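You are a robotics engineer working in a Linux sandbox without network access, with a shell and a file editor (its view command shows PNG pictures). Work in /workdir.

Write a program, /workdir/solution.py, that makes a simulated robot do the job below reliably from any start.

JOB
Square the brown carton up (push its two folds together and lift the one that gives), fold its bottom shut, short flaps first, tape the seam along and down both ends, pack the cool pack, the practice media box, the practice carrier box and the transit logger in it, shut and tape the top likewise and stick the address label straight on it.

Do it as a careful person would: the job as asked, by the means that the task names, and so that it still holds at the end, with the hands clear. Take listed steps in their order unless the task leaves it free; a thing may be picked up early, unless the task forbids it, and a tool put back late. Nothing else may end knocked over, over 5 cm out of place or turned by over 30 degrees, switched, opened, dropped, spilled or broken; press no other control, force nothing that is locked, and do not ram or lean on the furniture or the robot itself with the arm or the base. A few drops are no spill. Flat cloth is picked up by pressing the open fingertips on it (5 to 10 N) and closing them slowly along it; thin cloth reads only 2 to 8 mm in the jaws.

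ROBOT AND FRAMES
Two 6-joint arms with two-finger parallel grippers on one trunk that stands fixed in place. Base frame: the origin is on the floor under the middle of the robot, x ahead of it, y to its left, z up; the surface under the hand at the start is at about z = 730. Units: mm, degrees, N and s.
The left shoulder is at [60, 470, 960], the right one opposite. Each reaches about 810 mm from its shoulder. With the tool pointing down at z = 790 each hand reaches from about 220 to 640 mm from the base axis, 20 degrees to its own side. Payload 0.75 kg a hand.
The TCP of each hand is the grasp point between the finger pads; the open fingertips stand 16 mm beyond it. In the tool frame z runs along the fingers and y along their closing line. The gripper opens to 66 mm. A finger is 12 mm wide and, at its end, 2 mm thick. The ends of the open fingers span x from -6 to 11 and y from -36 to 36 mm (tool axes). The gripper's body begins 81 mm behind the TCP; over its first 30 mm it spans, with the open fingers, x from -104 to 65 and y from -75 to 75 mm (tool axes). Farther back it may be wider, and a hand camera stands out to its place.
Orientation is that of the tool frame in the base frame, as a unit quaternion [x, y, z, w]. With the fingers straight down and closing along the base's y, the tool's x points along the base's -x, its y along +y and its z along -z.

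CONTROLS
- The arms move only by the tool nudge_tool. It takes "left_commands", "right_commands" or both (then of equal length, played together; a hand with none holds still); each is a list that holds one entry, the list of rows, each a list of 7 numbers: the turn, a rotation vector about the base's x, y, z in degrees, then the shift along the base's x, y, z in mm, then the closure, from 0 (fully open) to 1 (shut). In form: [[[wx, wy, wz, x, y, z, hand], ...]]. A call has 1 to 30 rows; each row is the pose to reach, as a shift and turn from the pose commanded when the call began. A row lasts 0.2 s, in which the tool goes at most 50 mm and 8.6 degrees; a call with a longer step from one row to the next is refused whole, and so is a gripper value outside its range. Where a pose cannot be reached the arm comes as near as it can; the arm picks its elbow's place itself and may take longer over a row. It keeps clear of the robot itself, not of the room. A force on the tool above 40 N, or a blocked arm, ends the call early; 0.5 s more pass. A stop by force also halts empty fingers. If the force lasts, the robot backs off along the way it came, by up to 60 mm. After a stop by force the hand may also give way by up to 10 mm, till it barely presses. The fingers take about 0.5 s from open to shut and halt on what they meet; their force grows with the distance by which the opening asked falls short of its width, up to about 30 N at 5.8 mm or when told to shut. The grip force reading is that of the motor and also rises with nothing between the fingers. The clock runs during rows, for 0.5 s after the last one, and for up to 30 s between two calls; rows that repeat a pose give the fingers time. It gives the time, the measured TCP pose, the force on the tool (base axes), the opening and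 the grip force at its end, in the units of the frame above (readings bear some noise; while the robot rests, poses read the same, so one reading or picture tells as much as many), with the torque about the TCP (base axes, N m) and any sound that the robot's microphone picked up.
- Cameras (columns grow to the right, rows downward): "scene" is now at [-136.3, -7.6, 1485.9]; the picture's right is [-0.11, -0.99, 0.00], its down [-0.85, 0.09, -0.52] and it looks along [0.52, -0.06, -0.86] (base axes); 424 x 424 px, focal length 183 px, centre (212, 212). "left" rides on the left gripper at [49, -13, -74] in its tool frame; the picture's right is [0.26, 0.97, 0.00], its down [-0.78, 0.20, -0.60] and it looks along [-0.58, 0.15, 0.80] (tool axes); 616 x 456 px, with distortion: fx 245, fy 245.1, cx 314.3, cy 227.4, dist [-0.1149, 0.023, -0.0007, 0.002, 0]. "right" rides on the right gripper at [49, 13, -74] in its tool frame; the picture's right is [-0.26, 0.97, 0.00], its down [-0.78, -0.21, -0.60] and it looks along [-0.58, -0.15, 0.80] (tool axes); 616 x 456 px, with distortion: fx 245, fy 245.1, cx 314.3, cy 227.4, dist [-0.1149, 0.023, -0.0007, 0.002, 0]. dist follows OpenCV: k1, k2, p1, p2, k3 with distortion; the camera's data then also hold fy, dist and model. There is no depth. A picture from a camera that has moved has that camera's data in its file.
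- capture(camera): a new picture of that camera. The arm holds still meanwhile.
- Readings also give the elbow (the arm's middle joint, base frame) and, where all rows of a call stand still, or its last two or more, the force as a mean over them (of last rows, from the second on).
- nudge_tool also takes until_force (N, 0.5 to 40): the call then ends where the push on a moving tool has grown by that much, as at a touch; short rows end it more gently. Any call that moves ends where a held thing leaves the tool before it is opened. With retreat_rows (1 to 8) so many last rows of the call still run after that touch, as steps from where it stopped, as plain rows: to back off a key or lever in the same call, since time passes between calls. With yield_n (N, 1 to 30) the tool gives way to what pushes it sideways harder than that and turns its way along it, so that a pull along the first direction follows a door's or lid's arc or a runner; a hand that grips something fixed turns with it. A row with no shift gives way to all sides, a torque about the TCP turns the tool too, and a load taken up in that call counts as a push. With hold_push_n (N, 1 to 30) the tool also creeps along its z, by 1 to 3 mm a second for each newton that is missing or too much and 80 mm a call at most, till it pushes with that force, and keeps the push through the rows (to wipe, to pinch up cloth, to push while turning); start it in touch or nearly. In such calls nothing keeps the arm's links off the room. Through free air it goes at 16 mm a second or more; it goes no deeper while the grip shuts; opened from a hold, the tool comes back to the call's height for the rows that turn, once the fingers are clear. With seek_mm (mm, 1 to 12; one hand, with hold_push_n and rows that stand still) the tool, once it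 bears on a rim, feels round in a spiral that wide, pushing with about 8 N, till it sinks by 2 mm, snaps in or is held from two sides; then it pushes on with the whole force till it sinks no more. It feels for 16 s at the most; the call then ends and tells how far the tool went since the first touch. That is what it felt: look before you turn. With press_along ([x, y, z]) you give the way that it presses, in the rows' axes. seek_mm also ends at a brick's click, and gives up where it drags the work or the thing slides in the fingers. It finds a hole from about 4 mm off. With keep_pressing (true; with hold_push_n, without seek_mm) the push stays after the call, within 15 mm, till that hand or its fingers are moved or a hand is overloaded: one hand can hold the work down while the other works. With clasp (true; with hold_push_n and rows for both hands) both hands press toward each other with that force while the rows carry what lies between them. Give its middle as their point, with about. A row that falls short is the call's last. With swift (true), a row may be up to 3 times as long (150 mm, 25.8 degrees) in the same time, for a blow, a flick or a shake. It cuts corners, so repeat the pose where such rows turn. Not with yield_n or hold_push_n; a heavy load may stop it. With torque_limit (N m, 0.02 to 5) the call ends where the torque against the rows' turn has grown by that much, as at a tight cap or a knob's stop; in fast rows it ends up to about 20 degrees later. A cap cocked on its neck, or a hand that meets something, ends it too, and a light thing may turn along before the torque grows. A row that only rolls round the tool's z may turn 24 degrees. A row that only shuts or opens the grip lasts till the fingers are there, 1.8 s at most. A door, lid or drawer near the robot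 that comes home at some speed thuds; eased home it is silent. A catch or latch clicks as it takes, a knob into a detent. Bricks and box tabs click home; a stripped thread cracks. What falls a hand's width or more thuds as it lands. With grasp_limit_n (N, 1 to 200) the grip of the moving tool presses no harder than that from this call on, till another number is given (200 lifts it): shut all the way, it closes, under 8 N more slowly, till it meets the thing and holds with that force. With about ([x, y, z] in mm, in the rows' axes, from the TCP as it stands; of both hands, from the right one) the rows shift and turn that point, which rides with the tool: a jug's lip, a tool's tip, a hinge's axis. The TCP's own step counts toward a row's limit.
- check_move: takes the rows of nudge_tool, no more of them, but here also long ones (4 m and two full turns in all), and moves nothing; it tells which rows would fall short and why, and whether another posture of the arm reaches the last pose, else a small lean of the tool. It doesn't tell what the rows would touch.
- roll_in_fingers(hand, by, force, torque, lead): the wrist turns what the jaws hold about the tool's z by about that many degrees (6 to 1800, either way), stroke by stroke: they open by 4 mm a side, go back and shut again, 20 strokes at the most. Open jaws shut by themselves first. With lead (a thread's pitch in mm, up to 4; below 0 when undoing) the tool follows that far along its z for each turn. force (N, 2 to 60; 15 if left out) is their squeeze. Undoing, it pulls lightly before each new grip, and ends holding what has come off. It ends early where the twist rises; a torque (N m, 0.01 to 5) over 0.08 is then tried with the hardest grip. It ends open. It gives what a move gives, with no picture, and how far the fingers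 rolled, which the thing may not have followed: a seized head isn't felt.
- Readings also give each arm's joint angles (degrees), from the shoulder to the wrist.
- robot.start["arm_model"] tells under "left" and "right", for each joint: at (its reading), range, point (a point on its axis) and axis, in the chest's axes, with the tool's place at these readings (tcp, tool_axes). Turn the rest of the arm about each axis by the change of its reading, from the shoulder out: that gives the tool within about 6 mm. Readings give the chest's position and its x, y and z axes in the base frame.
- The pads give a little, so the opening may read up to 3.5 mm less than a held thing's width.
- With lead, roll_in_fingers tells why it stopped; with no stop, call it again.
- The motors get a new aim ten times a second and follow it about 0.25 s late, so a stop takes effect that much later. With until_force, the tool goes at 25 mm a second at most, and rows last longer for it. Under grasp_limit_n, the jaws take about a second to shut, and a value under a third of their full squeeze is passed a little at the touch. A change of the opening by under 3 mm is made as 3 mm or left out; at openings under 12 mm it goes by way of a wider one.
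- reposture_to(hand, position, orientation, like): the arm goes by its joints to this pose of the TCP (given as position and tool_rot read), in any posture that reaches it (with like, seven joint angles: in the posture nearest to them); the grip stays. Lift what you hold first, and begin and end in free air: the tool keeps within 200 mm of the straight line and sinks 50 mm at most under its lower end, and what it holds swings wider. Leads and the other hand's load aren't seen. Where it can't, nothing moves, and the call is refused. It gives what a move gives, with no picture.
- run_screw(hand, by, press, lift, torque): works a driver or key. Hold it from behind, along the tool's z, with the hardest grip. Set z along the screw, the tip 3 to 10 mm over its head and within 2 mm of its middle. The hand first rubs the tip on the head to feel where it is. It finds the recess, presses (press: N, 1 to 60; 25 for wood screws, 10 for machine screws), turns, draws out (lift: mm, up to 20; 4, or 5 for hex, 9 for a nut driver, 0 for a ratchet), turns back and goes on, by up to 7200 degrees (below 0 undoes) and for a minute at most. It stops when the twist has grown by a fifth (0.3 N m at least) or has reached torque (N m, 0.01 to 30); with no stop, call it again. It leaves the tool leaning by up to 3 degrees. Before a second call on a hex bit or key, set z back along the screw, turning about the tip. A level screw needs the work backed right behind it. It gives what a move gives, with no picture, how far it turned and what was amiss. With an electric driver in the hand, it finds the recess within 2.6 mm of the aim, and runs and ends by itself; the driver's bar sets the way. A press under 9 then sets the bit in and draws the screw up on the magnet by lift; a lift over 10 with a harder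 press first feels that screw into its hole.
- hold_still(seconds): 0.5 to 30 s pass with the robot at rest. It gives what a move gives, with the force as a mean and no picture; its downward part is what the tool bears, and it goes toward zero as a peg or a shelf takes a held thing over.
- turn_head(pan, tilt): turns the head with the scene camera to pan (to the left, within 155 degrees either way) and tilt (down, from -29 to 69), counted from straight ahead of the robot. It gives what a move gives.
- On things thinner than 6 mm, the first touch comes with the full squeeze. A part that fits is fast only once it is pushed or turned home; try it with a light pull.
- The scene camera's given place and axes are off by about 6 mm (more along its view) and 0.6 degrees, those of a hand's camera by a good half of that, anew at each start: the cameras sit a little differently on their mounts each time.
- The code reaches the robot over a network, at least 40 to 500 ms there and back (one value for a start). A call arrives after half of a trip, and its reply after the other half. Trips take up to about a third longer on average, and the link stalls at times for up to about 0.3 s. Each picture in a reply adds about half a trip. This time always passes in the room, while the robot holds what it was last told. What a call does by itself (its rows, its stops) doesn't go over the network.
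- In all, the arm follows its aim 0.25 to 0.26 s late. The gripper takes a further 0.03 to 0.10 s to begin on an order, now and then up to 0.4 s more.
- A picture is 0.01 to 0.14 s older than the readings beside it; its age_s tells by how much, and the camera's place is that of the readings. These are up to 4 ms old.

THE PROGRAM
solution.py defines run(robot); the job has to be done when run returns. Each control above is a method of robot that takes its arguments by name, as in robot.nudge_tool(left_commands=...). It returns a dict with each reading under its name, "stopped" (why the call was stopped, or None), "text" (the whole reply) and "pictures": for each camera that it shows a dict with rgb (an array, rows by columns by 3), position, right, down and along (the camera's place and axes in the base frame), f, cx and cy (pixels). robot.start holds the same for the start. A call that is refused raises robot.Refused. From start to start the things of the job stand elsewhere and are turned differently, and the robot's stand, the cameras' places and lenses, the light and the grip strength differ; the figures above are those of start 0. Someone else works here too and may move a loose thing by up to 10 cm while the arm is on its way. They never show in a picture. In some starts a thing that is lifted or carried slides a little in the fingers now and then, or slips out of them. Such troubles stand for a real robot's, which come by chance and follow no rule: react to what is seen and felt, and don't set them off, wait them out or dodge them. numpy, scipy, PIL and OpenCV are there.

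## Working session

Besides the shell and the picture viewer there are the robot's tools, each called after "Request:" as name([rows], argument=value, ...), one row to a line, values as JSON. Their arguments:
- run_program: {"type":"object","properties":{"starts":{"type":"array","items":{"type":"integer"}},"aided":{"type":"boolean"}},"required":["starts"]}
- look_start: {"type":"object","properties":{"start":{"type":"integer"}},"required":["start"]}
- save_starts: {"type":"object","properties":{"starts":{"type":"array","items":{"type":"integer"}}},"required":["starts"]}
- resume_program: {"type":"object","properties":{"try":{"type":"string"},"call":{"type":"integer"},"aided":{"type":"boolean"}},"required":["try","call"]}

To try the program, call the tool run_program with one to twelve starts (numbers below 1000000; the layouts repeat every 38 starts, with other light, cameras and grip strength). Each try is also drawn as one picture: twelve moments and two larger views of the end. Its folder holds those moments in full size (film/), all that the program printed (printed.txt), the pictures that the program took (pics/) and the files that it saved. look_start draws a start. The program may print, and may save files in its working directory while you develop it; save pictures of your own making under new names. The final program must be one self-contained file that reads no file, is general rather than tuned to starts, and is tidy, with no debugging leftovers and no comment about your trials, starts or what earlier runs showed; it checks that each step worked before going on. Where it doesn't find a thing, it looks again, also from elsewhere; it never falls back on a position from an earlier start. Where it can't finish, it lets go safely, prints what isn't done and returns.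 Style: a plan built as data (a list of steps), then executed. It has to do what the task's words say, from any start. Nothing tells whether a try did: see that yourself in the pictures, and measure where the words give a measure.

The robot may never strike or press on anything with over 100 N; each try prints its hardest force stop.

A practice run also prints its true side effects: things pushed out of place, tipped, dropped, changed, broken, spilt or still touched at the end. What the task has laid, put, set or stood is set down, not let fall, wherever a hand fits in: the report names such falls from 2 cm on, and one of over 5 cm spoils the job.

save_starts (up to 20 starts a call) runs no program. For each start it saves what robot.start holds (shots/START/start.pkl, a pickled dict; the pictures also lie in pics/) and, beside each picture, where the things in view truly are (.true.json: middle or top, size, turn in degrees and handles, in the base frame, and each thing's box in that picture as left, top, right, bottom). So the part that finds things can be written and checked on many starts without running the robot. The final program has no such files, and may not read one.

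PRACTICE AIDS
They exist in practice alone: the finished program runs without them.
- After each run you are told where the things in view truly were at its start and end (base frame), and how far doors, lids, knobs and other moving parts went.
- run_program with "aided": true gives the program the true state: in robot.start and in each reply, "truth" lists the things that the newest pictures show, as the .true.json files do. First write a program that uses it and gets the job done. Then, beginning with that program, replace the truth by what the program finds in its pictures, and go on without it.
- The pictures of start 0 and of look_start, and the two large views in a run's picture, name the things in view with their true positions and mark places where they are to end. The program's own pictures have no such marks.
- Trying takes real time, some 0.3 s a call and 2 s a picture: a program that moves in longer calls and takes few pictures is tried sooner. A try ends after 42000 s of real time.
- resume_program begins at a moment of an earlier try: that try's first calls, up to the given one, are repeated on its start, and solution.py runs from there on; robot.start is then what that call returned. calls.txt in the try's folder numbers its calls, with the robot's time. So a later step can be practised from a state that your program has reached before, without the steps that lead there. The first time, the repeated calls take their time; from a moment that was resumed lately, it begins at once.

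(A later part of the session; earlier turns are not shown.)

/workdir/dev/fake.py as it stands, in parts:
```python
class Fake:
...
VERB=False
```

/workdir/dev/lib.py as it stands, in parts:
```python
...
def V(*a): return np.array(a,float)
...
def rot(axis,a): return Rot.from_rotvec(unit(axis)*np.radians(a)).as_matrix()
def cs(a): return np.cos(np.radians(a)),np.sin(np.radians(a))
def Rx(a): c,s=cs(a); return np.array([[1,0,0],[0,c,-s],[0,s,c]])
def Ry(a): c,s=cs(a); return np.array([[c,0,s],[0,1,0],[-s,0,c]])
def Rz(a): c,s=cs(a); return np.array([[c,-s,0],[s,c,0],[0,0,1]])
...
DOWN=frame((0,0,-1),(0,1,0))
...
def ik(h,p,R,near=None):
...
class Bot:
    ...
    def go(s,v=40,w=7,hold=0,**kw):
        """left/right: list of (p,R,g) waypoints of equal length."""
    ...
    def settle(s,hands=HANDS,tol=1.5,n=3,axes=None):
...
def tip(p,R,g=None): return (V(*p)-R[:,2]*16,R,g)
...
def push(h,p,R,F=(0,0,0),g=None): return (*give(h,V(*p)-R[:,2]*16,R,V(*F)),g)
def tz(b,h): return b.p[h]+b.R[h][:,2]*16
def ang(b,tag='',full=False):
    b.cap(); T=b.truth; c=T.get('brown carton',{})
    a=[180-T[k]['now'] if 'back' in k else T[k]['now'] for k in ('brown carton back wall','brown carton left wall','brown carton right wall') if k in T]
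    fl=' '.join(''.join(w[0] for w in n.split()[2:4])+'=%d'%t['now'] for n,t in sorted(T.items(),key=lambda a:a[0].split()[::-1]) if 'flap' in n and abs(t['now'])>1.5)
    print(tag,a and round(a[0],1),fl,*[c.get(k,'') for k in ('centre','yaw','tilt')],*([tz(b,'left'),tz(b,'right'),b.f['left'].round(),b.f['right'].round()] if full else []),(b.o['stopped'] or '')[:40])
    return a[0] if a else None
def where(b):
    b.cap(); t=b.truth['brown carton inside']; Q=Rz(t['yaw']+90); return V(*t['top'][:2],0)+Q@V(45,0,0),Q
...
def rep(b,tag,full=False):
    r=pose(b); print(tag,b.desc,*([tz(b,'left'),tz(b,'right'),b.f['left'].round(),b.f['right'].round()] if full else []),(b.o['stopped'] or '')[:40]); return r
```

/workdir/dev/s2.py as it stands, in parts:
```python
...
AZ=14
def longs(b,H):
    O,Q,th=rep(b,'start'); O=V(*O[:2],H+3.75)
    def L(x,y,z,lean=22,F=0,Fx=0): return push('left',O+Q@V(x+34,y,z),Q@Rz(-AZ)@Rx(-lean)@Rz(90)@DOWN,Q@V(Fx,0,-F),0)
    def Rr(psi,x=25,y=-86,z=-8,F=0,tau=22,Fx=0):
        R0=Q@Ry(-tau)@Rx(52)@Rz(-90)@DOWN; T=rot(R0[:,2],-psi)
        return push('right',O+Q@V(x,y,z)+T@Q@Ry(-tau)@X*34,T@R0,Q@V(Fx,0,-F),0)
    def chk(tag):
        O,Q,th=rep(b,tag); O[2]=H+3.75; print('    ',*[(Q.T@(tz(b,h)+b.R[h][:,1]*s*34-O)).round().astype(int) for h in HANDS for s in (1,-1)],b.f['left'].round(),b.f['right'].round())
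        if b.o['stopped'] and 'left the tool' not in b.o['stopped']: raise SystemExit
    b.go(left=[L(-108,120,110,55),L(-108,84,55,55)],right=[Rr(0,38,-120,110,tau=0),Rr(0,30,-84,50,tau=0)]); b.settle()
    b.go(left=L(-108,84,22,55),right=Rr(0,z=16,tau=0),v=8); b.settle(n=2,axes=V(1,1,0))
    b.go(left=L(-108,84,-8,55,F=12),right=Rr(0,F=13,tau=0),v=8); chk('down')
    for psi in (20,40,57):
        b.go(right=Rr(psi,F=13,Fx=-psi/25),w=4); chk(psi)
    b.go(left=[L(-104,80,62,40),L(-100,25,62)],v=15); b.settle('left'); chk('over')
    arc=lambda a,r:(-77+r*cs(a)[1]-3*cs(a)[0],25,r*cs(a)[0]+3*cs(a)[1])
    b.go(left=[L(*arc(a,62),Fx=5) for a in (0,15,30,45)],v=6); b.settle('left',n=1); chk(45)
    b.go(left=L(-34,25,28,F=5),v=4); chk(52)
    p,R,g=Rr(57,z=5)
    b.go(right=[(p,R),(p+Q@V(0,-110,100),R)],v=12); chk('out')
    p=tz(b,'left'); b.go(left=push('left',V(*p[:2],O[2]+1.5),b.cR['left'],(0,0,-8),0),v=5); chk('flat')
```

```bash
cd /workdir; ls runs | tail -30
```

```text
033_start3
034_start3
035_start3
036_start3
037_start3
038_start3
039_start3
040_start3
041_start3
042_start3
043_start3
044_start3
045_start3
046_start3
047_start3
048_start3
049_start3
050_start3
051_start3
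052_start3
053_start3
054_start3
055_start3
056_start3
057_start3
058_start3
059_start3
060_start3
061_start3
062_start3
```

View /workdir/runs/062_start3/film.png

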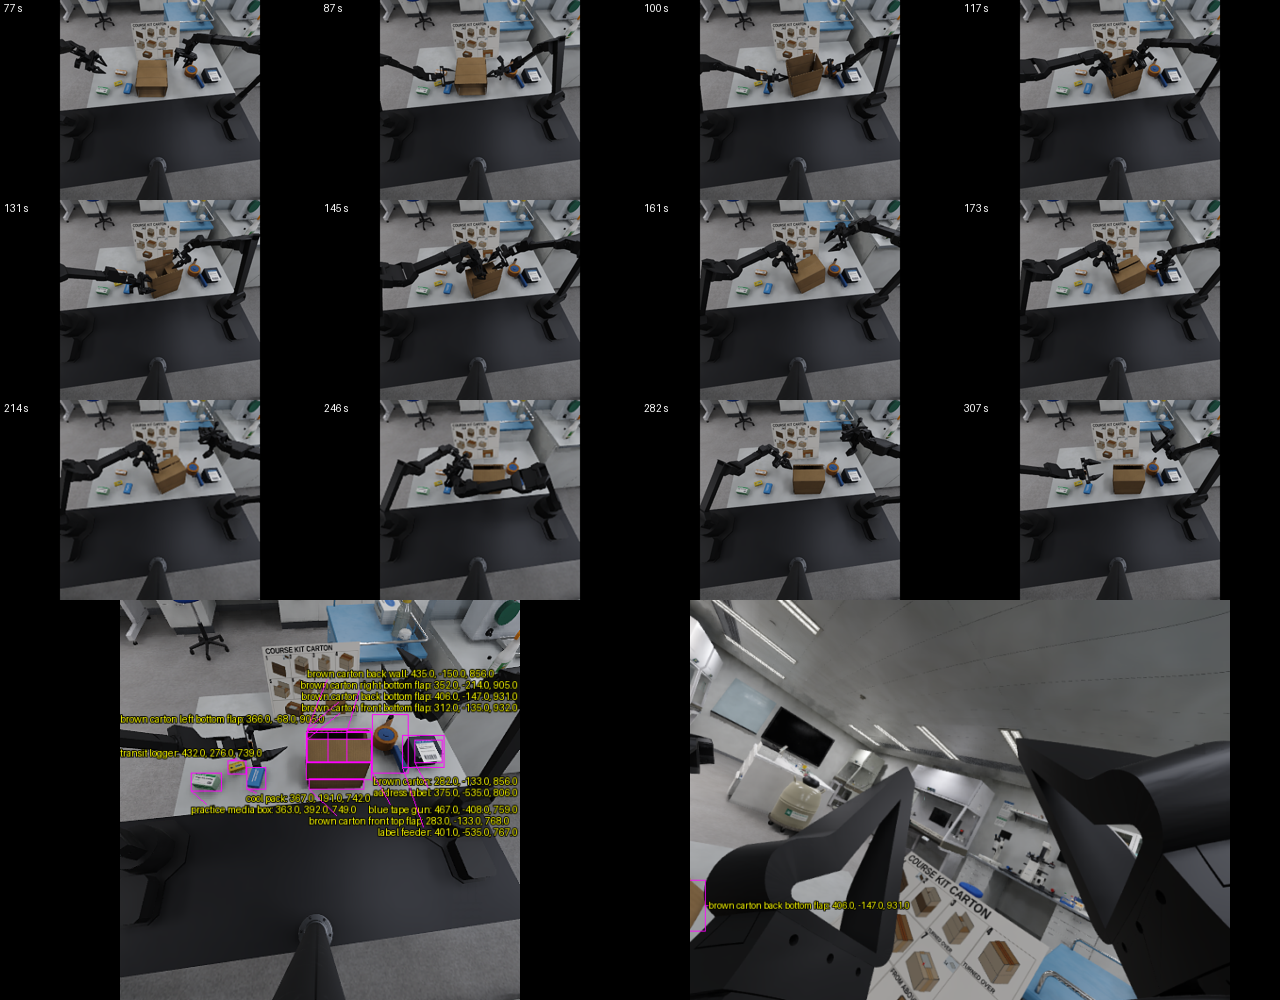

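```bash
cd /workdir; sed -n 1,125p runs/062_start3/calls.txt | cut -c1-110 | tail -70; ls runs/062_start3/pics | tr '\n' ' '; cat dev/t2.py dev/col.py dev/fake.py dev/cam.py
```

```text
56 99.9 s capture
57 103.6 s nudge_tool
58 103.8 s capture
59 104.1 s capture
60 106.7 s nudge_tool
61 107.7 s nudge_tool
62 108.6 s nudge_tool
63 109.5 s nudge_tool
64 114.6 s nudge_tool
65 115.5 s nudge_tool
66 115.7 s capture
67 117.2 s nudge_tool
68 117.4 s capture
69 120.8 s nudge_tool
70 121.0 s capture
71 121.2 s capture
72 123.3 s nudge_tool
73 124.2 s nudge_tool
74 125.1 s nudge_tool
75 126.0 s nudge_tool
76 128.0 s nudge_tool
77 128.9 s nudge_tool
78 131.2 s nudge_tool
79 131.4 s capture
80 134.2 s nudge_tool
81 134.4 s capture
82 136.5 s nudge_tool
83 136.7 s capture
84 138.5 s nudge_tool
85 138.7 s capture
86 141.7 s nudge_tool
87 142.7 s nudge_tool
88 143.6 s nudge_tool
89 144.5 s nudge_tool
90 144.7 s capture
91 149.1 s nudge_tool
92 150.1 s nudge_tool
93 150.3 s capture
94 153.3 s nudge_tool
95 153.5 s capture
96 157.7 s nudge_tool
97 157.9 s capture
98 160.5 s nudge_tool
99 160.7 s capture
100 161.0 s capture
101 163.4 s nudge_tool
102 163.7 s capture
103 165.9 s nudge_tool
104 166.8 s nudge_tool
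105 168.3 s nudge_tool
106 169.5 s nudge_tool
107 169.7 s capture
108 172.6 s nudge_tool
109 172.8 s capture
110 176.1 s nudge_tool
111 182.8 s nudge_tool
112 190.8 s nudge_tool
113 192.5 s nudge_tool
114 194.4 s nudge_tool
115 195.4 s nudge_tool
116 196.3 s nudge_tool
117 197.2 s nudge_tool
118 197.4 s capture
119 199.6 s nudge_tool
120 199.8 s capture
121 201.3 s nudge_tool
122 201.6 s capture
123 203.1 s nudge_tool
124 203.3 s capture
125 207.2 s nudge_tool
055_scene.json 055_scene.png 060_scene.json 060_scene.png 062_scene.json 062_scene.png 064_scene.json 064_scene.png 066_scene.json 066_scene.png 068_scene.json 068_scene.png 070_scene.json 070_scene.png 072_scene.json 072_scene.png 073_scene.json 073_scene.png 081_scene.json 081_scene.png 083_scene.json 083_scene.png 085_scene.json 085_scene.png 086_scene.json 086_scene.png 095_scene.json 095_scene.png 097_scene.json 097_scene.png 099_scene.json 099_scene.png 101_scene.json 101_scene.png 106_scene.json 106_scene.png 109_scene.json 109_scene.png 111_scene.json 111_scene.png 113_scene.json 113_scene.png 115_scene.json 115_scene.png 116_scene.json 116_scene.png 118_scene.json 118_scene.png 123_scene.json 123_scene.png 125_scene.json 125_scene.png 136_right.json 136_right.png 138_right.json 138_right.png 140_right.json 140_right.png 143_right.json 143_right.png 145_right.json 145_right.png 150_right.json 150_right.png 153_right.json 153_right.png 155_right.json 155_right.png 156_scene.json 156_scene.png 158_scene.json 158_scene.png 163_scene.json 163_scene.png 166_right.json 166_right.png 167_scene.json 167_scene.png 174_right.json 174_right.png 175_scene.json 175_scene.png 177_right.json 177_right.png 179_right.json 179_right.png 181_right.json 181_right.png 183_right.json 183_right.png 184_scene.json 184_scene.png 186_right.json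 186_right.png 188_right.json 188_right.png 190_right.json 190_right.png 195_scene.json 195_scene.png 204_scene.json 204_scene.png 207_scene.json 207_scene.png 211_left.json 211_left.png 212_right.json 212_right.png 213_scene.json 213_scene.png exec(open('dev/lib.py').read()); exec(open('dev/s3.py').read())
def armpts(h,p,R,near=None):
    q=ik(h,p,R,near); sg=-1 if h=='left' else 1
    w=p-R[:,2]*L3; e=w-(Rz(sg*q[0])@Ry(q[1]+q[2]))[:,2]*L2
    P=[np.r_[SH[h]+(e-SH[h])*k,45] for k in np.linspace(0,1,8)]+[np.r_[e+(w-e)*k,35] for k in np.linspace(0,1,12)]
    for l,r in [((0,0,-45),30),((0,-55,-95),35),((0,0,-95),35),((0,55,-95),35),((-80,0,-108),33),((50,0,-75),22),((0,0,-140),32),((0,0,-170),32)]: P.append(np.r_[p+R@V(*l),r])
    return np.array(P),q
def gunpts(p,R):
    G=R@HOLD.T; return np.array([np.r_[p+G@(V(*l)-GRIP),r] for l,r in [((-50,0,0),18),((-20,0,0),18),((10,0,0),18),((75,0,0),28)]+[((122+30*cs(a)[0],27+30*cs(a)[1],0),33) for a in range(0,360,60)]+[((180,-15,0),32),((225,-28,0),30)]])
def gapm(A,B): return (np.linalg.norm(A[:,None,:3]-B[None,:,:3],axis=2)-A[:,None,3]-B[None,:,3]).min()
def reach(h,p,R): return 606-norm(p-R[:,2]*L3-SH[h])
P=[(-138,-55,2),(-124,-55,2),(-124,20,2),(-20,12,-5),(60,12,-15),(112,12,-30),(133,8,-45),(122,-55,-47),(135,-50,-40)]
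print('cx cy psi | q4m  q2m reach | left gap,margin,reach | fold q6m')
for cx in (345,370):
 for cy in (-60,-80,-100):
  for psi in (10,14,18):
    r=[]
    for top in (908,838):
      O=V(cx,cy,top); Q=Rz(psi); at,_=taper(None,O,Q); q=V(28,-26,154,-140,42,4); qs=[]; S=[]; rc=[]
      for i,(a,b_) in enumerate(zip(P,P[1:])):
        for k in np.linspace(0,1,3):
          p,R,g=at(*(V(*a)*(1-k)+V(*b_)*k)); A,q=armpts('right',p,R,q); qs.append(q); rc.append(reach('right',p,R))
          if i>=3: S+=[A,gunpts(p,R)]
      S=np.vstack(S); qs=np.array(qs); out=[]
      for s in (65,85):
       for lean in (55,65):
        for az in (30,40,50):
            d=Q@V(cs(az)[0]*cs(lean)[1],cs(az)[1]*cs(lean)[1],cs(lean)[0]); R=frame(-d,x=Z)
            p=O+Q@V(62,s,0)-R[:,2]*16; A,ql=armpts('left',p,R)
            out.append((round(min(gapm(A,S),reach('left',p,R)*1.5)),round(reach('left',p,R)),s,lean,az))
      R=Q@Rx(-22)@Rz(90)@DOWN; p=O+Q@V(-66,25,62)-R[:,2]*16
      r.append((175-abs(qs[:,3]).max(),70-qs[:,1].max(),min(rc),*max(out),175-abs(ik('left',p,R)[5]),reach('left',p,R)))
    print(cx,cy,psi,np.min(r,0).round().astype(int))
import numpy as np
exec(open('/workdir/dev/lib.py').read())
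def boxpts(lo,hi,d=4):
    ax=[np.linspace(a,b,max(2,int((b-a)/d)+1)) for a,b in zip(lo,hi)]
    P=np.stack(np.meshgrid(*ax,indexing='ij'),-1).reshape(-1,3)
    return P[(np.isclose(P,lo)|np.isclose(P,hi)).any(1)]
def hand(g=0,h='left'):
    half=33*(1-g); out={}
    for n,sg in (('f+',1),('f-',-1)):
        P=[]
        for z in np.arange(16,-81,-3.):
            x0=np.interp(-z,[-16,55,81],[-6,-28,-28]); x1=np.interp(-z,[-16,55,81],[11 if z>10 else 11,28,28]); t=np.interp(-z,[-16,60,81],[2.5,26,26])
            P+=[(x,sg*(half+y),z) for x in np.linspace(x0,x1,9) for y in (0,t)]
        out[n]=np.array(P)
    out['rail']=boxpts((-32,-75,-110),(32,75,-81)); out['d405']=boxpts((-104,-22,-130),(-32,22,-85))
    s=-13 if h=='left' else 13
    out['cam']=boxpts((32,s-18,-100),(65,s+18,-70)); out['wrist']=boxpts((-35,-35,-230),(35,35,-110),8)
    return out
def sdf(P,c,R,half):
    q=abs((P-c)@R)-half; return np.linalg.norm(np.maximum(q,0),axis=1)+np.minimum(q.max(1),0)
def carton(a=(0,0,0,0),H=173):
    """origin: centre at short-hinge level. a=(near,far,left,right) flap angles."""
    out={'body':(V(0,0,-H/2),np.eye(3),V(78.5,113.5,H/2))}
    out={}
    for n,sx in (('nearW',-1),('farW',1)): out[n]=(V(sx*76.75,0,-H/2+3.75),np.eye(3),V(1.75,110,H/2))
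    for n,sy in (('leftW',1),('rightW',-1)): out[n]=(V(0,sy*111.75,-H/2),np.eye(3),V(75,1.75,H/2))
    for n,sx,t in (('near',-1,a[0]),('far',1,a[1])):
        R=Ry(-sx*t); out[n]=(V(sx*75,0,3.75)+R@V(sx*1.75,0,37),R,V(1.75,108.5,37))
    for n,sy,t in (('left',1,a[2]),('right',-1,a[3])):
        R=Rx(sy*t); out[n]=(V(0,sy*110,0)+R@V(0,sy*1.75,37),R,V(72,1.75,37))
    return out
def clear(h,p,R,g,obs,lim=12):
    r=[]
    for n,P in hand(g,h).items():
        W=p+P@R.T
        for m,o in obs.items():
            d=sdf(W,*o).min()
            if d<lim: r.append(f'{n}/{m}={d:.0f}')
    return ' '.join(r)
def handgap(a,b):
    from scipy.spatial import cKDTree
    A=np.vstack([a[0]+P@a[1].T for P in hand(a[2],'left').values()]); B=np.vstack([b[0]+P@b[1].T for P in hand(b[2],'right').values()])
    return cKDTree(A).query(B)[0].min()
class Fake:
    class Refused(Exception): pass
    def __init__(s,ql=(35,5,95,0,81,35),qr=(62,31,44,0,105,62)):
        s.q={'left':V(*ql),'right':V(*qr)}; s.aim={h:fk(h,s.q[h]) for h in HANDS}; s.g={h:0 for h in HANDS}; s.start=s.obs(); s.n=0; s.t=0
    def obs(s):
        o=dict(clock=0,stopped=None,text='',truth=[],pictures=dict(scene=0,left=0,right=0))
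        for h in HANDS:
            p,R=fk(h,s.q[h]); o.update({h+'_position':p,h+'_tool_rot':Rot.from_matrix(R).as_quat(),h+'_ft_force':(0,0,0),h+'_moment':(0,0,0),h+'_finger_gap':66*(1-s.g[h]),h+'_grip_force':0,h+'_joint angles':np.insert(s.q[h],2,0)})
        return o
    def capture(s,camera): return s.obs()
    def nudge_tool(s,**kw):
        import inspect
        line=[f'{f.function}:{f.lineno}' for f in inspect.stack()[1:5] if f.function not in('go','settle','glide','<module>')][0]
        for h in HANDS:
            if h+'_commands' not in kw: continue
            p0,R0=s.aim[h]; m=99; d=0; s5=99
            for r in kw[h+'_commands'][0]:
                s.aim[h]=p0+V(*r[3:6]),vr(r[:3])@R0; q=ik(h,*s.aim[h],s.q[h]); d=max(d,abs(q-s.q[h]).max()); s.q[h]=q; s.g[h]=r[6]; s5=min(s5,abs(q[4]))
                if margin(q)<m: m=margin(q); qm=q
            if m<8 or d>20 or s5<12 or VERB: print('  WARN' if m<8 or d>20 or s5<12 else '      ',line,h,'margin %.0f step %.0f q5 %.0f'%(m,d,s5),qm.round().astype(int),'->',q.round().astype(int))
        return s.obs()
VERB=False
import json,cv2,numpy as np
from lib import *
def load(f):
    d=json.load(open(f[:-4]+'.json')); d['rgb']=cv2.imread(f)[...,::-1].copy()
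    return d
class Cam:
    def __init__(s,d):
        s.im=d['rgb']; s.p=V(*d['position']); R=np.column_stack([d['right'],d['down'],d['along']]); s.R=Rot.from_matrix(R).as_matrix()
        s.K=np.array([[d['f'],0,d['cx']],[0,d.get('fy',d['f']),d['cy']],[0,0,1.]]); s.D=V(*d.get('dist',[0]*5))
    def proj(s,P):
        P=np.asarray(P,float); c=(P-s.p)@s.R; z=np.maximum(c[...,2],1e-3); x=c[...,0]/z; y=c[...,1]/z
        r2=np.minimum(x*x+y*y,9); k1,k2,p1,p2,k3=s.D; a=1+k1*r2+k2*r2*r2+k3*r2**3
        xd=x*a+2*p1*x*y+p2*(r2+2*x*x); yd=y*a+p1*(r2+2*y*y)+2*p2*x*y
        return np.stack([xd*s.K[0,0]+s.K[0,2],yd*s.K[1,1]+s.K[1,2]],-1)
    def ray(s,uv):
        uv=np.asarray(uv,float); n=cv2.undistortPointsIter(uv.reshape(-1,1,2),s.K,s.D,None,None,(3,40,1e-6)).reshape(-1,2)
        return (np.c_[n,np.ones(len(n))]@s.R.T).reshape(uv.shape[:-1]+(3,))
    def hit(s,uv,z):
        r=s.ray(uv); return s.p+r*((z-s.p[2])/r[...,2:3])
    def ortho(s,x0,x1,y0,y1,z,res=1.):
        X,Y=np.meshgrid(np.arange(x1,x0,-res),np.arange(y1,y0,-res),indexing='ij')
        uv=s.proj(np.stack([X,Y,X*0+z],-1)).astype('float32')
        return cv2.remap(s.im,uv[...,0],uv[...,1],cv2.INTER_CUBIC)
def grid(im,x0,x1,y0,y1,res,step=50):
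    im=im.copy()
    for x in range(int(np.ceil(x0/step))*step,int(x1),step):
        r=int((x1-x)/res); im[r:r+1,::3]=(255,0,0); cv2.putText(im,str(x),(0,r),0,.4,(255,0,0),1)
    for y in range(int(np.ceil(y0/step))*step,int(y1),step):
        r=int((y1-y)/res); im[::3,r:r+1]=(255,0,0); cv2.putText(im,str(y),(r,12),0,.4,(255,0,0),1)
    return im
def fixcam(c,h,q,off=OFFS):
    p0,R0=fk(h,q); p1,R1=fk(h,q+off[h]); D=R1@R0.T
    c.p=p1+D@(c.p-p0); c.R=D@c.R; return c
```

```bash
cd /workdir
python - <<'E'
import re
s=open('dev/s2.py').read()
i=s.index("    b.go(left=[L(-104,80,62,40)")
s=s[:i]+'''    finish(b,H,O,Q,Rr)
def finish(b,H,O,Q,Rr):
    def F(h,sx,y,a,R,r=62,out=0,Fn=0):
        c,s=cs(a); n=4+out; N=V(sx*c,0,s)
        return push(h,O+Q@(V(sx*(77-r*s),y,r*c)+N*n),R,-Q@N*Fn,1)
    RL=lambda t:Q@Ry(-t)@Rx(-32)@Rz(90)@DOWN
    p=tz(b,'left'); b.go(left=tip(p+Q@V(-10,10,75),b.cR['left']),v=15)
    b.go(left=F('left',-1,20,0,RL(20),out=22),v=20); b.settle('left'); rep(b,'over',1)
    b.go(left=[F('left',-1,20,a,RL(20-a/9),Fn=3) for a in (0,15,30,45,60,75,88)],v=7); rep(b,'near',1)
    p=tz(b,'left'); b.go(left=push('left',V(*p[:2],O[2]+1.5),b.cR['left'],(0,0,-12),1),v=5); rep(b,'pressed',1)
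    p,R,g=Rr(57,z=8)
    b.go(right=[(p,R),(p+Q@V(0,-50,10),R),(p+Q@V(0,-110,100),R)],v=10); O,Q,th=rep(b,'out',1); O[2]=H+3.75
    RR=lambda t:Q@Ry(t)@Rx(32)@Rz(-90)@DOWN
    b.go(right=[F('right',1,-90,0,RR(0),out=25,r=110),F('right',1,-60,5,RR(0),out=22)],v=20); b.settle('right'); rep(b,'over',1)
    b.go(right=[F('right',1,-60,a,RR(0),Fn=3) for a in (5,15,30,45,60,75,88)],v=7); rep(b,'far',1)
    p=tz(b,'right'); b.go(right=push('right',V(*p[:2],O[2]+1.5),b.cR['right'],(0,0,-8),1),v=5); rep(b,'pressed',1)
    b.go(left=(b.cp['left']+V(0,0,65),),right=(b.cp['right']+V(0,0,65),),v=8); b.go(left=(b.cp['left']+V(0,60,30),None,0),right=(b.cp['right']+V(0,-100,30),None,0),v=20); rep(b,'free',1)
'''
open('dev/s2.py','w').write(s)
E
cat > dev/r.py <<'E'
def run(robot):
    b=Bot(robot); H=903; O=V(354.5,-100.2,H+3.75); Q=Rz(17)
    def Rr(psi,x=25,y=-86,z=-8,F=0,tau=22,Fx=0):
        R0=Q@Ry(-tau)@Rx(52)@Rz(-90)@DOWN; T=rot(R0[:,2],-psi)
        return push('right',O+Q@V(x,y,z)+T@Q@Ry(-tau)@X*34,T@R0,Q@V(Fx,0,-F),0)
    b.cp['right'],b.cR['right'],_=Rr(57,F=13,Fx=-57/25)
    b.cp['left'],b.cR['left'],_=push('left',O+Q@V(-74,84,-8),Q@Rz(-AZ)@Rx(-55)@Rz(90)@DOWN,V(0,0,-12),0)
    finish(b,H,O,Q,Rr)
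E
cat > dev/t.py <<'E'
import sys
exec(open('solution.py').read()); exec(open('dev/fake.py').read())
E
cat dev/mk.sh; sh dev/mk.sh lib.py s1.py s2.py s3.py r.py
python - <<'E'
exec(open('solution.py').read()); exec(open('dev/fake.py').read()); VERB=True
def rep(b,tag,full=False): return V(357,-100,856),Rz(15),90
O=V(354.5,-100.2,906.75); Q=Rz(17)
ql=ik('left',*push('left',O+Q@V(-74,84,-8),Q@Rz(-AZ)@Rx(-55)@Rz(90)@DOWN,V(0,0,-12),0)[:2],V(60,0,130,0,30,100))
R0=Q@Ry(-22)@Rx(52)@Rz(-90)@DOWN; T=rot(R0[:,2],-57)
qr=ik('right',*push('right',O+Q@V(25,-86,-8)+T@Q@Ry(-22)@X*34,T@R0,V(0,0,-13),0)[:2],V(50,0,130,0,30,100)); print(ql,qr)
run(Fake(ql,qr))
E
```

```text
#!/bin/bash
cd /workdir/dev; cat "$@" > ../solution.py; python3 -m py_compile ../solution.py
[ 60.5  22.4 112.4  97.8  21.2  65. ] [ 21.5  17.4 113.4  69.   54.  -19. ]
       finish:277 left margin 49 step 6 q5 21 [ 60  21 112  92  21  71] -> [ 61  12 111  64  23 100]
LIMIT left -3.498444479584066 [ 78.8  30.4  68.7 154.2 -51.8  10.9]
  WARN finish:278 left margin -2 step 343 q5 20 [  73   20   90  -17   33 -177] -> [  79   31   68  -30   50 -166]
  WARN finish:278 left margin 7 step 3 q5 54 [  79   31   69  -28   54 -168] -> [  79   31   69  -28   54 -168]
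  WARN finish:278 left margin 7 step 0 q5 54 [  79   31   69  -28   54 -168] -> [  79   31   69  -28   54 -168]
LIMIT left -4.848199981511897 [ 65.2  33.8  73.8  -6.9  40.7 173.3]
  WARN finish:279 left margin -5 step 359 q5 43 [  68   31   71  -17   49 -180] -> [ 65  34  74  -9  43 174]
  WARN finish:280 left margin 1 step 0 q5 43 [ 65  34  74  -9  43 174] -> [ 65  36  75  -8  44 174]
       finish:282 right margin 49 step 1 q5 54 [ 5  8 98 57 77 -4] -> [ 5  8 98 57 77 -4]
       finish:284 right margin 40 step 9 q5 74 [ 25  28  59  27  84 101] -> [ 29  28  68  27  75 100]
       finish:284 right margin 42 step 3 q5 75 [29 28 69 29 75 97] -> [29 28 69 29 75 97]
       finish:285 right margin 43 step 2 q5 59 [29 27 71 29 75 96] -> [ 32  17 100  33  59  88]
       finish:286 right margin 52 step 0 q5 59 [ 31  18 100  33  59  88] -> [ 31  18 100  33  59  88]
  WARN finish:287 left margin 1 step 1 q5 45 [ 65  36  74  -8  45 174] -> [ 65  32  68  -7  54 173]
       finish:287 right margin 52 step 1 q5 60 [ 31  18 100  32  60  89] -> [31 14 94 30 68 95]
  WARN finish:287 left margin 3 step 3 q5 52 [ 65  30  71  -7  54 172] -> [ 62  20  83  -6  52 169]
       finish:287 right margin 49 step 2 q5 69 [ 18   5 100  29  77  85] -> [ 18   5 100  29  77  85]
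```

```bash
cd /workdir; sed -i 's/RL=lambda t:Q@Ry(-t)@Rx(-32)@Rz(90)@DOWN/RL=lambda t:Q@Ry(-t)@Rx(-32)@Rz(45)@DOWN/' dev/s2.py; sh dev/mk.sh lib.py s1.py s2.py s3.py r.py
```

```text
(no output)
```

Request:
resume_program(try="062_start3", call=84, aided=true)

```text
start 3: the program ran to its end; ended at 177 s after 24 calls; force stops 0; side effects: none; picture: runs/063_start3/film.png
truly, at the start (base frame, mm): brown carton middle [420.0, -15.0, 732.0], turned -90.0 degrees; cool pack middle [367.0, 174.0, 742.0], turned 162.0 degrees; brown carton inside top [375.0, -15.0, 808.0], turned -90.0 degrees; practice media box middle [363.0, 392.0, 749.0], turned -106.0 degrees; practice carrier box middle [549.0, 256.0, 743.0], turned -108.0 degrees; transit logger middle [432.0, 276.0, 739.0], turned 107.0 degrees; address label middle [375.0, -535.0, 806.0], turned -90.0 degrees; brown carton back bottom flap middle [331.0, -165.0, 741.0], turned to 0.0 degrees (shut 90.0, open 0.0); brown carton back wall middle [420.0, -165.0, 741.0], turned to 178.0 degrees (shut 90.0, open 0.0); brown carton front bottom flap middle [331.0, -15.0, 732.0], turned to 0.0 degrees (shut 90.0, open 0.0); brown carton left bottom flap middle [335.0, 20.0, 738.0], turned to 0.0 degrees (shut 90.0, open 0.0); brown carton left wall middle [420.0, 20.0, 738.0], turned to 2.0 degrees (shut 90.0, open 0.0); brown carton back top flap middle [509.0, -165.0, 741.0], turned to 0.0 degrees (shut 90.0, open 0.0); brown carton front top flap middle [509.0, -15.0, 732.0], turned to 0.0 degrees (shut 90.0, open 0.0); brown carton left top flap middle [505.0, 20.0, 738.0], turned to 0.0 degrees (shut 90.0, open 0.0); blue tape gun middle [444.0, -391.0, 759.0], turned 10.0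 degrees
truly, at the end (base frame, mm): brown carton middle [338.0, -140.0, 737.0], turned -76.0 degrees; cool pack middle [367.0, 191.0, 742.0], turned 166.0 degrees; practice media box middle [363.0, 392.0, 749.0], turned -106.0 degrees; practice carrier box middle [549.0, 256.0, 743.0], turned -108.0 degrees; transit logger middle [432.0, 276.0, 739.0], turned 107.0 degrees; address label middle [375.0, -535.0, 806.0], turned -90.0 degrees; brown carton back bottom flap middle [264.0, -165.0, 880.0], turned to 24.0 degrees (shut 90.0, open 0.0); brown carton left bottom flap middle [272.0, -83.0, 815.0], turned to 77.7 degrees (shut 90.0, open 0.0); brown carton back wall middle [348.0, -144.0, 890.0], turned to 92.6 degrees (shut 90.0, open 0.0); brown carton left wall middle [316.0, -33.0, 814.0], turned to 87.4 degrees (shut 90.0, open 0.0); brown carton right wall middle [370.0, -250.0, 814.0], turned to 87.4 degrees (shut 90.0, open 0.0); brown carton right top flap middle [452.0, -229.0, 808.0], turned to 1.3 degrees (shut 90.0, open 0.0); brown carton back top flap middle [434.0, -123.0, 884.0], turned to 1.4 degrees (shut 90.0, open 0.0); brown carton left top flap middle [398.0, -13.0, 809.0], turned to -0.0 degrees (shut 90.0, open 0.0); brown carton front bottom flap middle [252.0, -161.0, 736.0], turned to -9.5 degrees (shut 90.0, open 0.0); blue tape gun middle [450.0, -421.0, 759.0], turned 9.0 degrees
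truly, parts that move: brown carton back bottom flap turns from 90 (shut) to 0 (open) degrees: 0 at the start, 0 to 59.2 on the way, 24 at the end; brown carton back wall turns from 90 (shut) to 0 (open) degrees: 178 at the start, 87.5 to 178 on the way, 92.6 at the end; brown carton front bottom flap turns from 90 (shut) to 0 (open) degrees: 0 at the start, -81.2 to 2.2 on the way, -9.5 at the end; brown carton left bottom flap turns from 90 (shut) to 0 (open) degrees: 0 at the start, 0 to 109.1 on the way, 77.7 at the end; brown carton left wall turns from 90 (shut) to 0 (open) degrees: 2 at the start, 2 to 92.5 on the way, 87.4 at the end; brown carton back top flap turns from 90 (shut) to 0 (open) degrees: 0 at the start, -0.1 to 10.9 on the way, 1.4 at the end; brown carton front top flap turns from 90 (shut) to 0 (open) degrees: 0 at the start, 0 to 2.4 on the way, 2.4 at the end; brown carton left top flap turns from 90 (shut) to 0 (open) degrees: 0 at the start, 0 to 0 on the way, -0 at the end
over O=[ 375.6 -131.1  876.2] yaw=23.8 u=[ -5.8  11.4 -55.9] roll=13 th=92.5 bb=59 fb=-59 lb=88 rb=112 bt=10 [ 228.6 -121.7  975.2] [ 429.  -188.3  920. ] [-20.  11.  17.] [ 10. -10.  10.] 
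STOP stopped in row 3 (left hand): the arm was blocked; the commanded pose is now the measured 
near O=[ 375.9 -131.7  876.7] yaw=23.9 u=[ -6.   11.6 -55.8] roll=13 th=92.4 bb=58 fb=-60 lb=88 rb=112 bt=10 [ 228.6 -121.5  974. ] [ 429.4 -189.2  920.5] [-1.  2.  3.] [-3. -3.  4.] stopped in row 3 (left hand): the arm wa
pressed O=[ 377.9 -141.4  859. ] yaw=28.1 u=[ -0.5   1.5 -57.3] roll=2 th=89.6 bb=46 fb=-81 lb=86 rb=101 bt=2 [ 209.9 -124.   914.6] [ 434.2 -190.4  926.4] [-6.  6. 20.] [ 1. -1.  6.] 
out O=[ 402.3 -156.7  883.5] yaw=21.3 u=[ 40.2  22.5 -34. ] roll=11 th=87.4 bb=25 fb=-22 lb=78 rb=88 ft=2 [ 225.7 -112.7  884.4] [ 476.4 -288.4 1051.6] [-0.  0.  3.] [ 2.  2. -4.] 
TEXT ['right hand out of reach, approached as far as the arm can: row 11 (row 11: the arm is stretched; short by 11.0 mm and 6.0 degrees)']
over O=[ 401.4 -158.6  883.5] yaw=20.8 u=[ 40.9  22.7 -33.1] roll=11 th=87.4 bb=25 fb=-21 lb=78 rb=88 [ 225.5 -112.7  884.2] [ 513.5 -178.1  969.3] [0. 0. 2.] [-0.  0. -3.] 
far O=[ 388.1 -162.9  871.6] yaw=20.0 u=[ 44.6  22.  -28.4] roll=11 th=87.4 bb=25 lb=78 rb=88 rt=2 [ 223.7 -111.7  881. ] [ 437.1 -205.6  936.2] [-0.  0.  1.] [ 4.  1. 14.] 
pressed O=[ 387.8 -161.9  871. ] yaw=20.2 u=[ 44.6  21.9 -28.5] roll=10 th=87.4 bb=25 lb=78 rb=88 rt=2 [ 223.3 -111.2  879.9] [ 437.4 -203.8  935.1] [-1.  2.  1.] [ 0. -1. 22.] 
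SOUND thud
free O=[ 343.  -141.9  813.6] yaw=14.0 u=[55.5 13.8 -3.2] roll=-0 th=87.4 bb=24 lb=77 rb=88 [224.3 -51.2 961.8] [ 434.1 -307.6  998.8] [ 2. -9.  0.] [ 6.  1. -2.]
```

```bash
cd /workdir; python - <<'E'
s=open('dev/s2.py').read()
s=s.replace("""    p=tz(b,'left'); b.go(left=tip(p+Q@V(-10,10,75),b.cR['left']),v=15)
    b.go(left=F('left',-1,20,0,RL(20),out=22),v=20); b.settle('left'); rep(b,'over',1)""",
"""    p=tz(b,'left'); R=b.cR['left']; b.go(left=[tip(p+Q@V(0,10,40),R),tip(p+Q@V(0,30,115),R)],v=15); rep(b,'up',1)
    b.go(left=[F('left',-1,60,0,RL(20),out=22,r=110),F('left',-1,20,0,RL(20),out=22)],v=20); b.settle('left'); rep(b,'over',1)""")
open('dev/s2.py','w').write(s)
s=open('dev/lib.py').read()
s=s.replace("(b.o['stopped'] or '')[:40]); return r","(b.o['stopped'] or '')[:40])\n    if b.o['stopped'] and 'left the tool' not in b.o['stopped'] and 'changed by' not in b.o['stopped']: raise SystemExit\n    return r")
open('dev/lib.py','w').write(s)
E
sh dev/mk.sh lib.py s1.py s2.py s3.py r.py
```

```text
(no output)
```

Request:
resume_program(try="062_start3", call=84, aided=true)

```text
start 3: the program ran to its end; ended at 180 s after 24 calls; force stops 0; side effects: none; picture: runs/064_start3/film.png
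truly, at the start (base frame, mm): brown carton middle [420.0, -15.0, 732.0], turned -90.0 degrees; cool pack middle [367.0, 174.0, 742.0], turned 162.0 degrees; brown carton inside top [375.0, -15.0, 808.0], turned -90.0 degrees; practice media box middle [363.0, 392.0, 749.0], turned -106.0 degrees; practice carrier box middle [549.0, 256.0, 743.0], turned -108.0 degrees; transit logger middle [432.0, 276.0, 739.0], turned 107.0 degrees; address label middle [375.0, -535.0, 806.0], turned -90.0 degrees; brown carton back bottom flap middle [331.0, -165.0, 741.0], turned to 0.0 degrees (shut 90.0, open 0.0); brown carton back wall middle [420.0, -165.0, 741.0], turned to 178.0 degrees (shut 90.0, open 0.0); brown carton front bottom flap middle [331.0, -15.0, 732.0], turned to 0.0 degrees (shut 90.0, open 0.0); brown carton left bottom flap middle [335.0, 20.0, 738.0], turned to 0.0 degrees (shut 90.0, open 0.0); brown carton left wall middle [420.0, 20.0, 738.0], turned to 2.0 degrees (shut 90.0, open 0.0); brown carton back top flap middle [509.0, -165.0, 741.0], turned to 0.0 degrees (shut 90.0, open 0.0); brown carton front top flap middle [509.0, -15.0, 732.0], turned to 0.0 degrees (shut 90.0, open 0.0); brown carton left top flap middle [505.0, 20.0, 738.0], turned to 0.0 degrees (shut 90.0, open 0.0); blue tape gun middle [444.0, -391.0, 759.0], turned 10.0 degrees
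truly, at the end (base frame, mm): brown carton middle [443.0, -254.0, 856.0], turned -64.0 degrees; cool pack middle [367.0, 191.0, 742.0], turned 166.0 degrees; brown carton inside top [512.0, -220.0, 901.0], turned -64.0 degrees; practice media box middle [363.0, 392.0, 749.0], turned -106.0 degrees; practice carrier box middle [549.0, 256.0, 743.0], turned -108.0 degrees; transit logger middle [432.0, 276.0, 739.0], turned 107.0 degrees; address label middle [375.0, -535.0, 806.0], turned -90.0 degrees; brown carton front bottom flap middle [447.0, -252.0, 945.0], turned to 5.8 degrees (shut 90.0, open 0.0); brown carton right bottom flap middle [544.0, -286.0, 910.0], turned to 79.6 degrees (shut 90.0, open 0.0); brown carton right wall middle [561.0, -319.0, 856.0], turned to 90.9 degrees (shut 90.0, open 0.0); brown carton left wall middle [462.0, -118.0, 856.0], turned to 90.9 degrees (shut 90.0, open 0.0); brown carton back bottom flap middle [568.0, -190.0, 943.0], turned to 21.0 degrees (shut 90.0, open 0.0); brown carton left bottom flap middle [479.0, -152.0, 907.0], turned to 84.7 degrees (shut 90.0, open 0.0); blue tape gun middle [450.0, -422.0, 759.0], turned 9.0 degrees; brown carton right top flap middle [561.0, -319.0, 772.0], turned to 0.4 degrees (shut 90.0, open 0.0); brown carton front top flap middle [444.0, -254.0, 768.0], turned to 0.8 degrees (shut 90.0, open 0.0)
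truly, parts that move: brown carton back bottom flap turns from 90 (shut) to 0 (open) degrees: 0 at the start, 0 to 49.9 on the way, 21 at the end; brown carton back wall turns from 90 (shut) to 0 (open) degrees: 178 at the start, 87.6 to 178 on the way, 89.1 at the end; brown carton front bottom flap turns from 90 (shut) to 0 (open) degrees: 0 at the start, 0 to 23 on the way, 5.8 at the end; brown carton left bottom flap turns from 90 (shut) to 0 (open) degrees: 0 at the start, 0 to 109.1 on the way, 84.7 at the end; brown carton left wall turns from 90 (shut) to 0 (open) degrees: 2 at the start, 2 to 92.4 on the way, 90.9 at the end; brown carton back top flap turns from 90 (shut) to 0 (open) degrees: 0 at the start, 0 to 2.5 on the way, 1.3 at the end; brown carton front top flap turns from 90 (shut) to 0 (open) degrees: 0 at the start, -1.4 to 1 on the way, 0.8 at the end; brown carton left top flap turns from 90 (shut) to 0 (open) degrees: 0 at the start, 0 to 0 on the way, -0 at the end
up O=[354.6 -97.5 856.2] yaw=18.0 u=[  0.1  -0.  -57.3] roll=-0 th=87.4 bb=45 lb=94 rb=96 [ 248.4   -6.  1001.7] [ 402.1 -154.3  928. ] [ 0. -2. -4.] [ 1.  2. 18.] 
over O=[354.5 -97.5 856.3] yaw=18.0 u=[  0.   -0.1 -57.3] roll=-0 th=87.4 bb=45 lb=93 rb=96 [ 250.1 -111.   966.4] [ 402.  -154.3  927.9] [-0.  1. -0.] [ 1.  2. 18.] 
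near O=[366.  -95.  856.3] yaw=12.8 u=[  0.   -0.1 -57.3] roll=-0 th=92.4 bb=49 fb=23 lb=88 rb=97 bt=2 [ 290.9 -104.   917.9] [ 403.3 -154.4  927.5] [-9. -4. 10.] [ 5.  5. 16.] 
pressed O=[366.8 -95.  856.2] yaw=12.7 u=[ -0.   -0.1 -57.3] roll=-0 th=92.4 bb=49 fb=15 lb=88 rb=97 [272.3 -99.3 878.7] [ 403.5 -154.7  927.5] [-4. -1.  4.] [ 3.  4. 17.] 
out O=[ 427.5 -213.7  934.5] yaw=6.0 u=[ 11.9 -13.5 -54.4] roll=-15 th=91.1 bb=22 fb=8 lb=85 rb=79 [286.1 -92.  873.7] [ 440.3 -261.6 1036.5] [-0. -1.  2.] [ 0.  0. -4.] 
over O=[ 520.1 -213.   856.3] yaw=26.7 u=[ -0.   -0.  -57.3] roll=-0 th=91.0 bb=21 fb=8 lb=85 rb=79 [286.1 -92.  873.7] [ 531.  -264.1  970.1] [ 0. -1.  2.] [10.  3.  1.] 
far O=[ 484.9 -229.5  873.1] yaw=27.3 u=[ 14.3   7.3 -55. ] roll=-0 th=91.0 bb=21 fb=7 lb=85 rb=79 [286.1 -92.  873.7] [ 447.1 -273.9  919.1] [-0. -1.  2.] [4. 2. 1.] 
pressed O=[ 482.4 -230.4  873.7] yaw=27.7 u=[ 15.4   8.  -54.6] roll=-0 th=90.9 bb=21 fb=7 lb=84 rb=79 [286.1 -92.  873.7] [ 443.4 -276.   911.7] [ 0. -1.  1.] [-0.  0.  3.] 
free O=[ 511.5 -218.8  856.2] yaw=26.2 u=[ -0.   -0.1 -57.3] roll=-0 th=90.9 bb=21 fb=5 lb=84 rb=79 [286.1 -32.4 954.7] [ 441.  -375.1  994.9] [  2. -10.   0.] [ 1. -0. -3.]
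```

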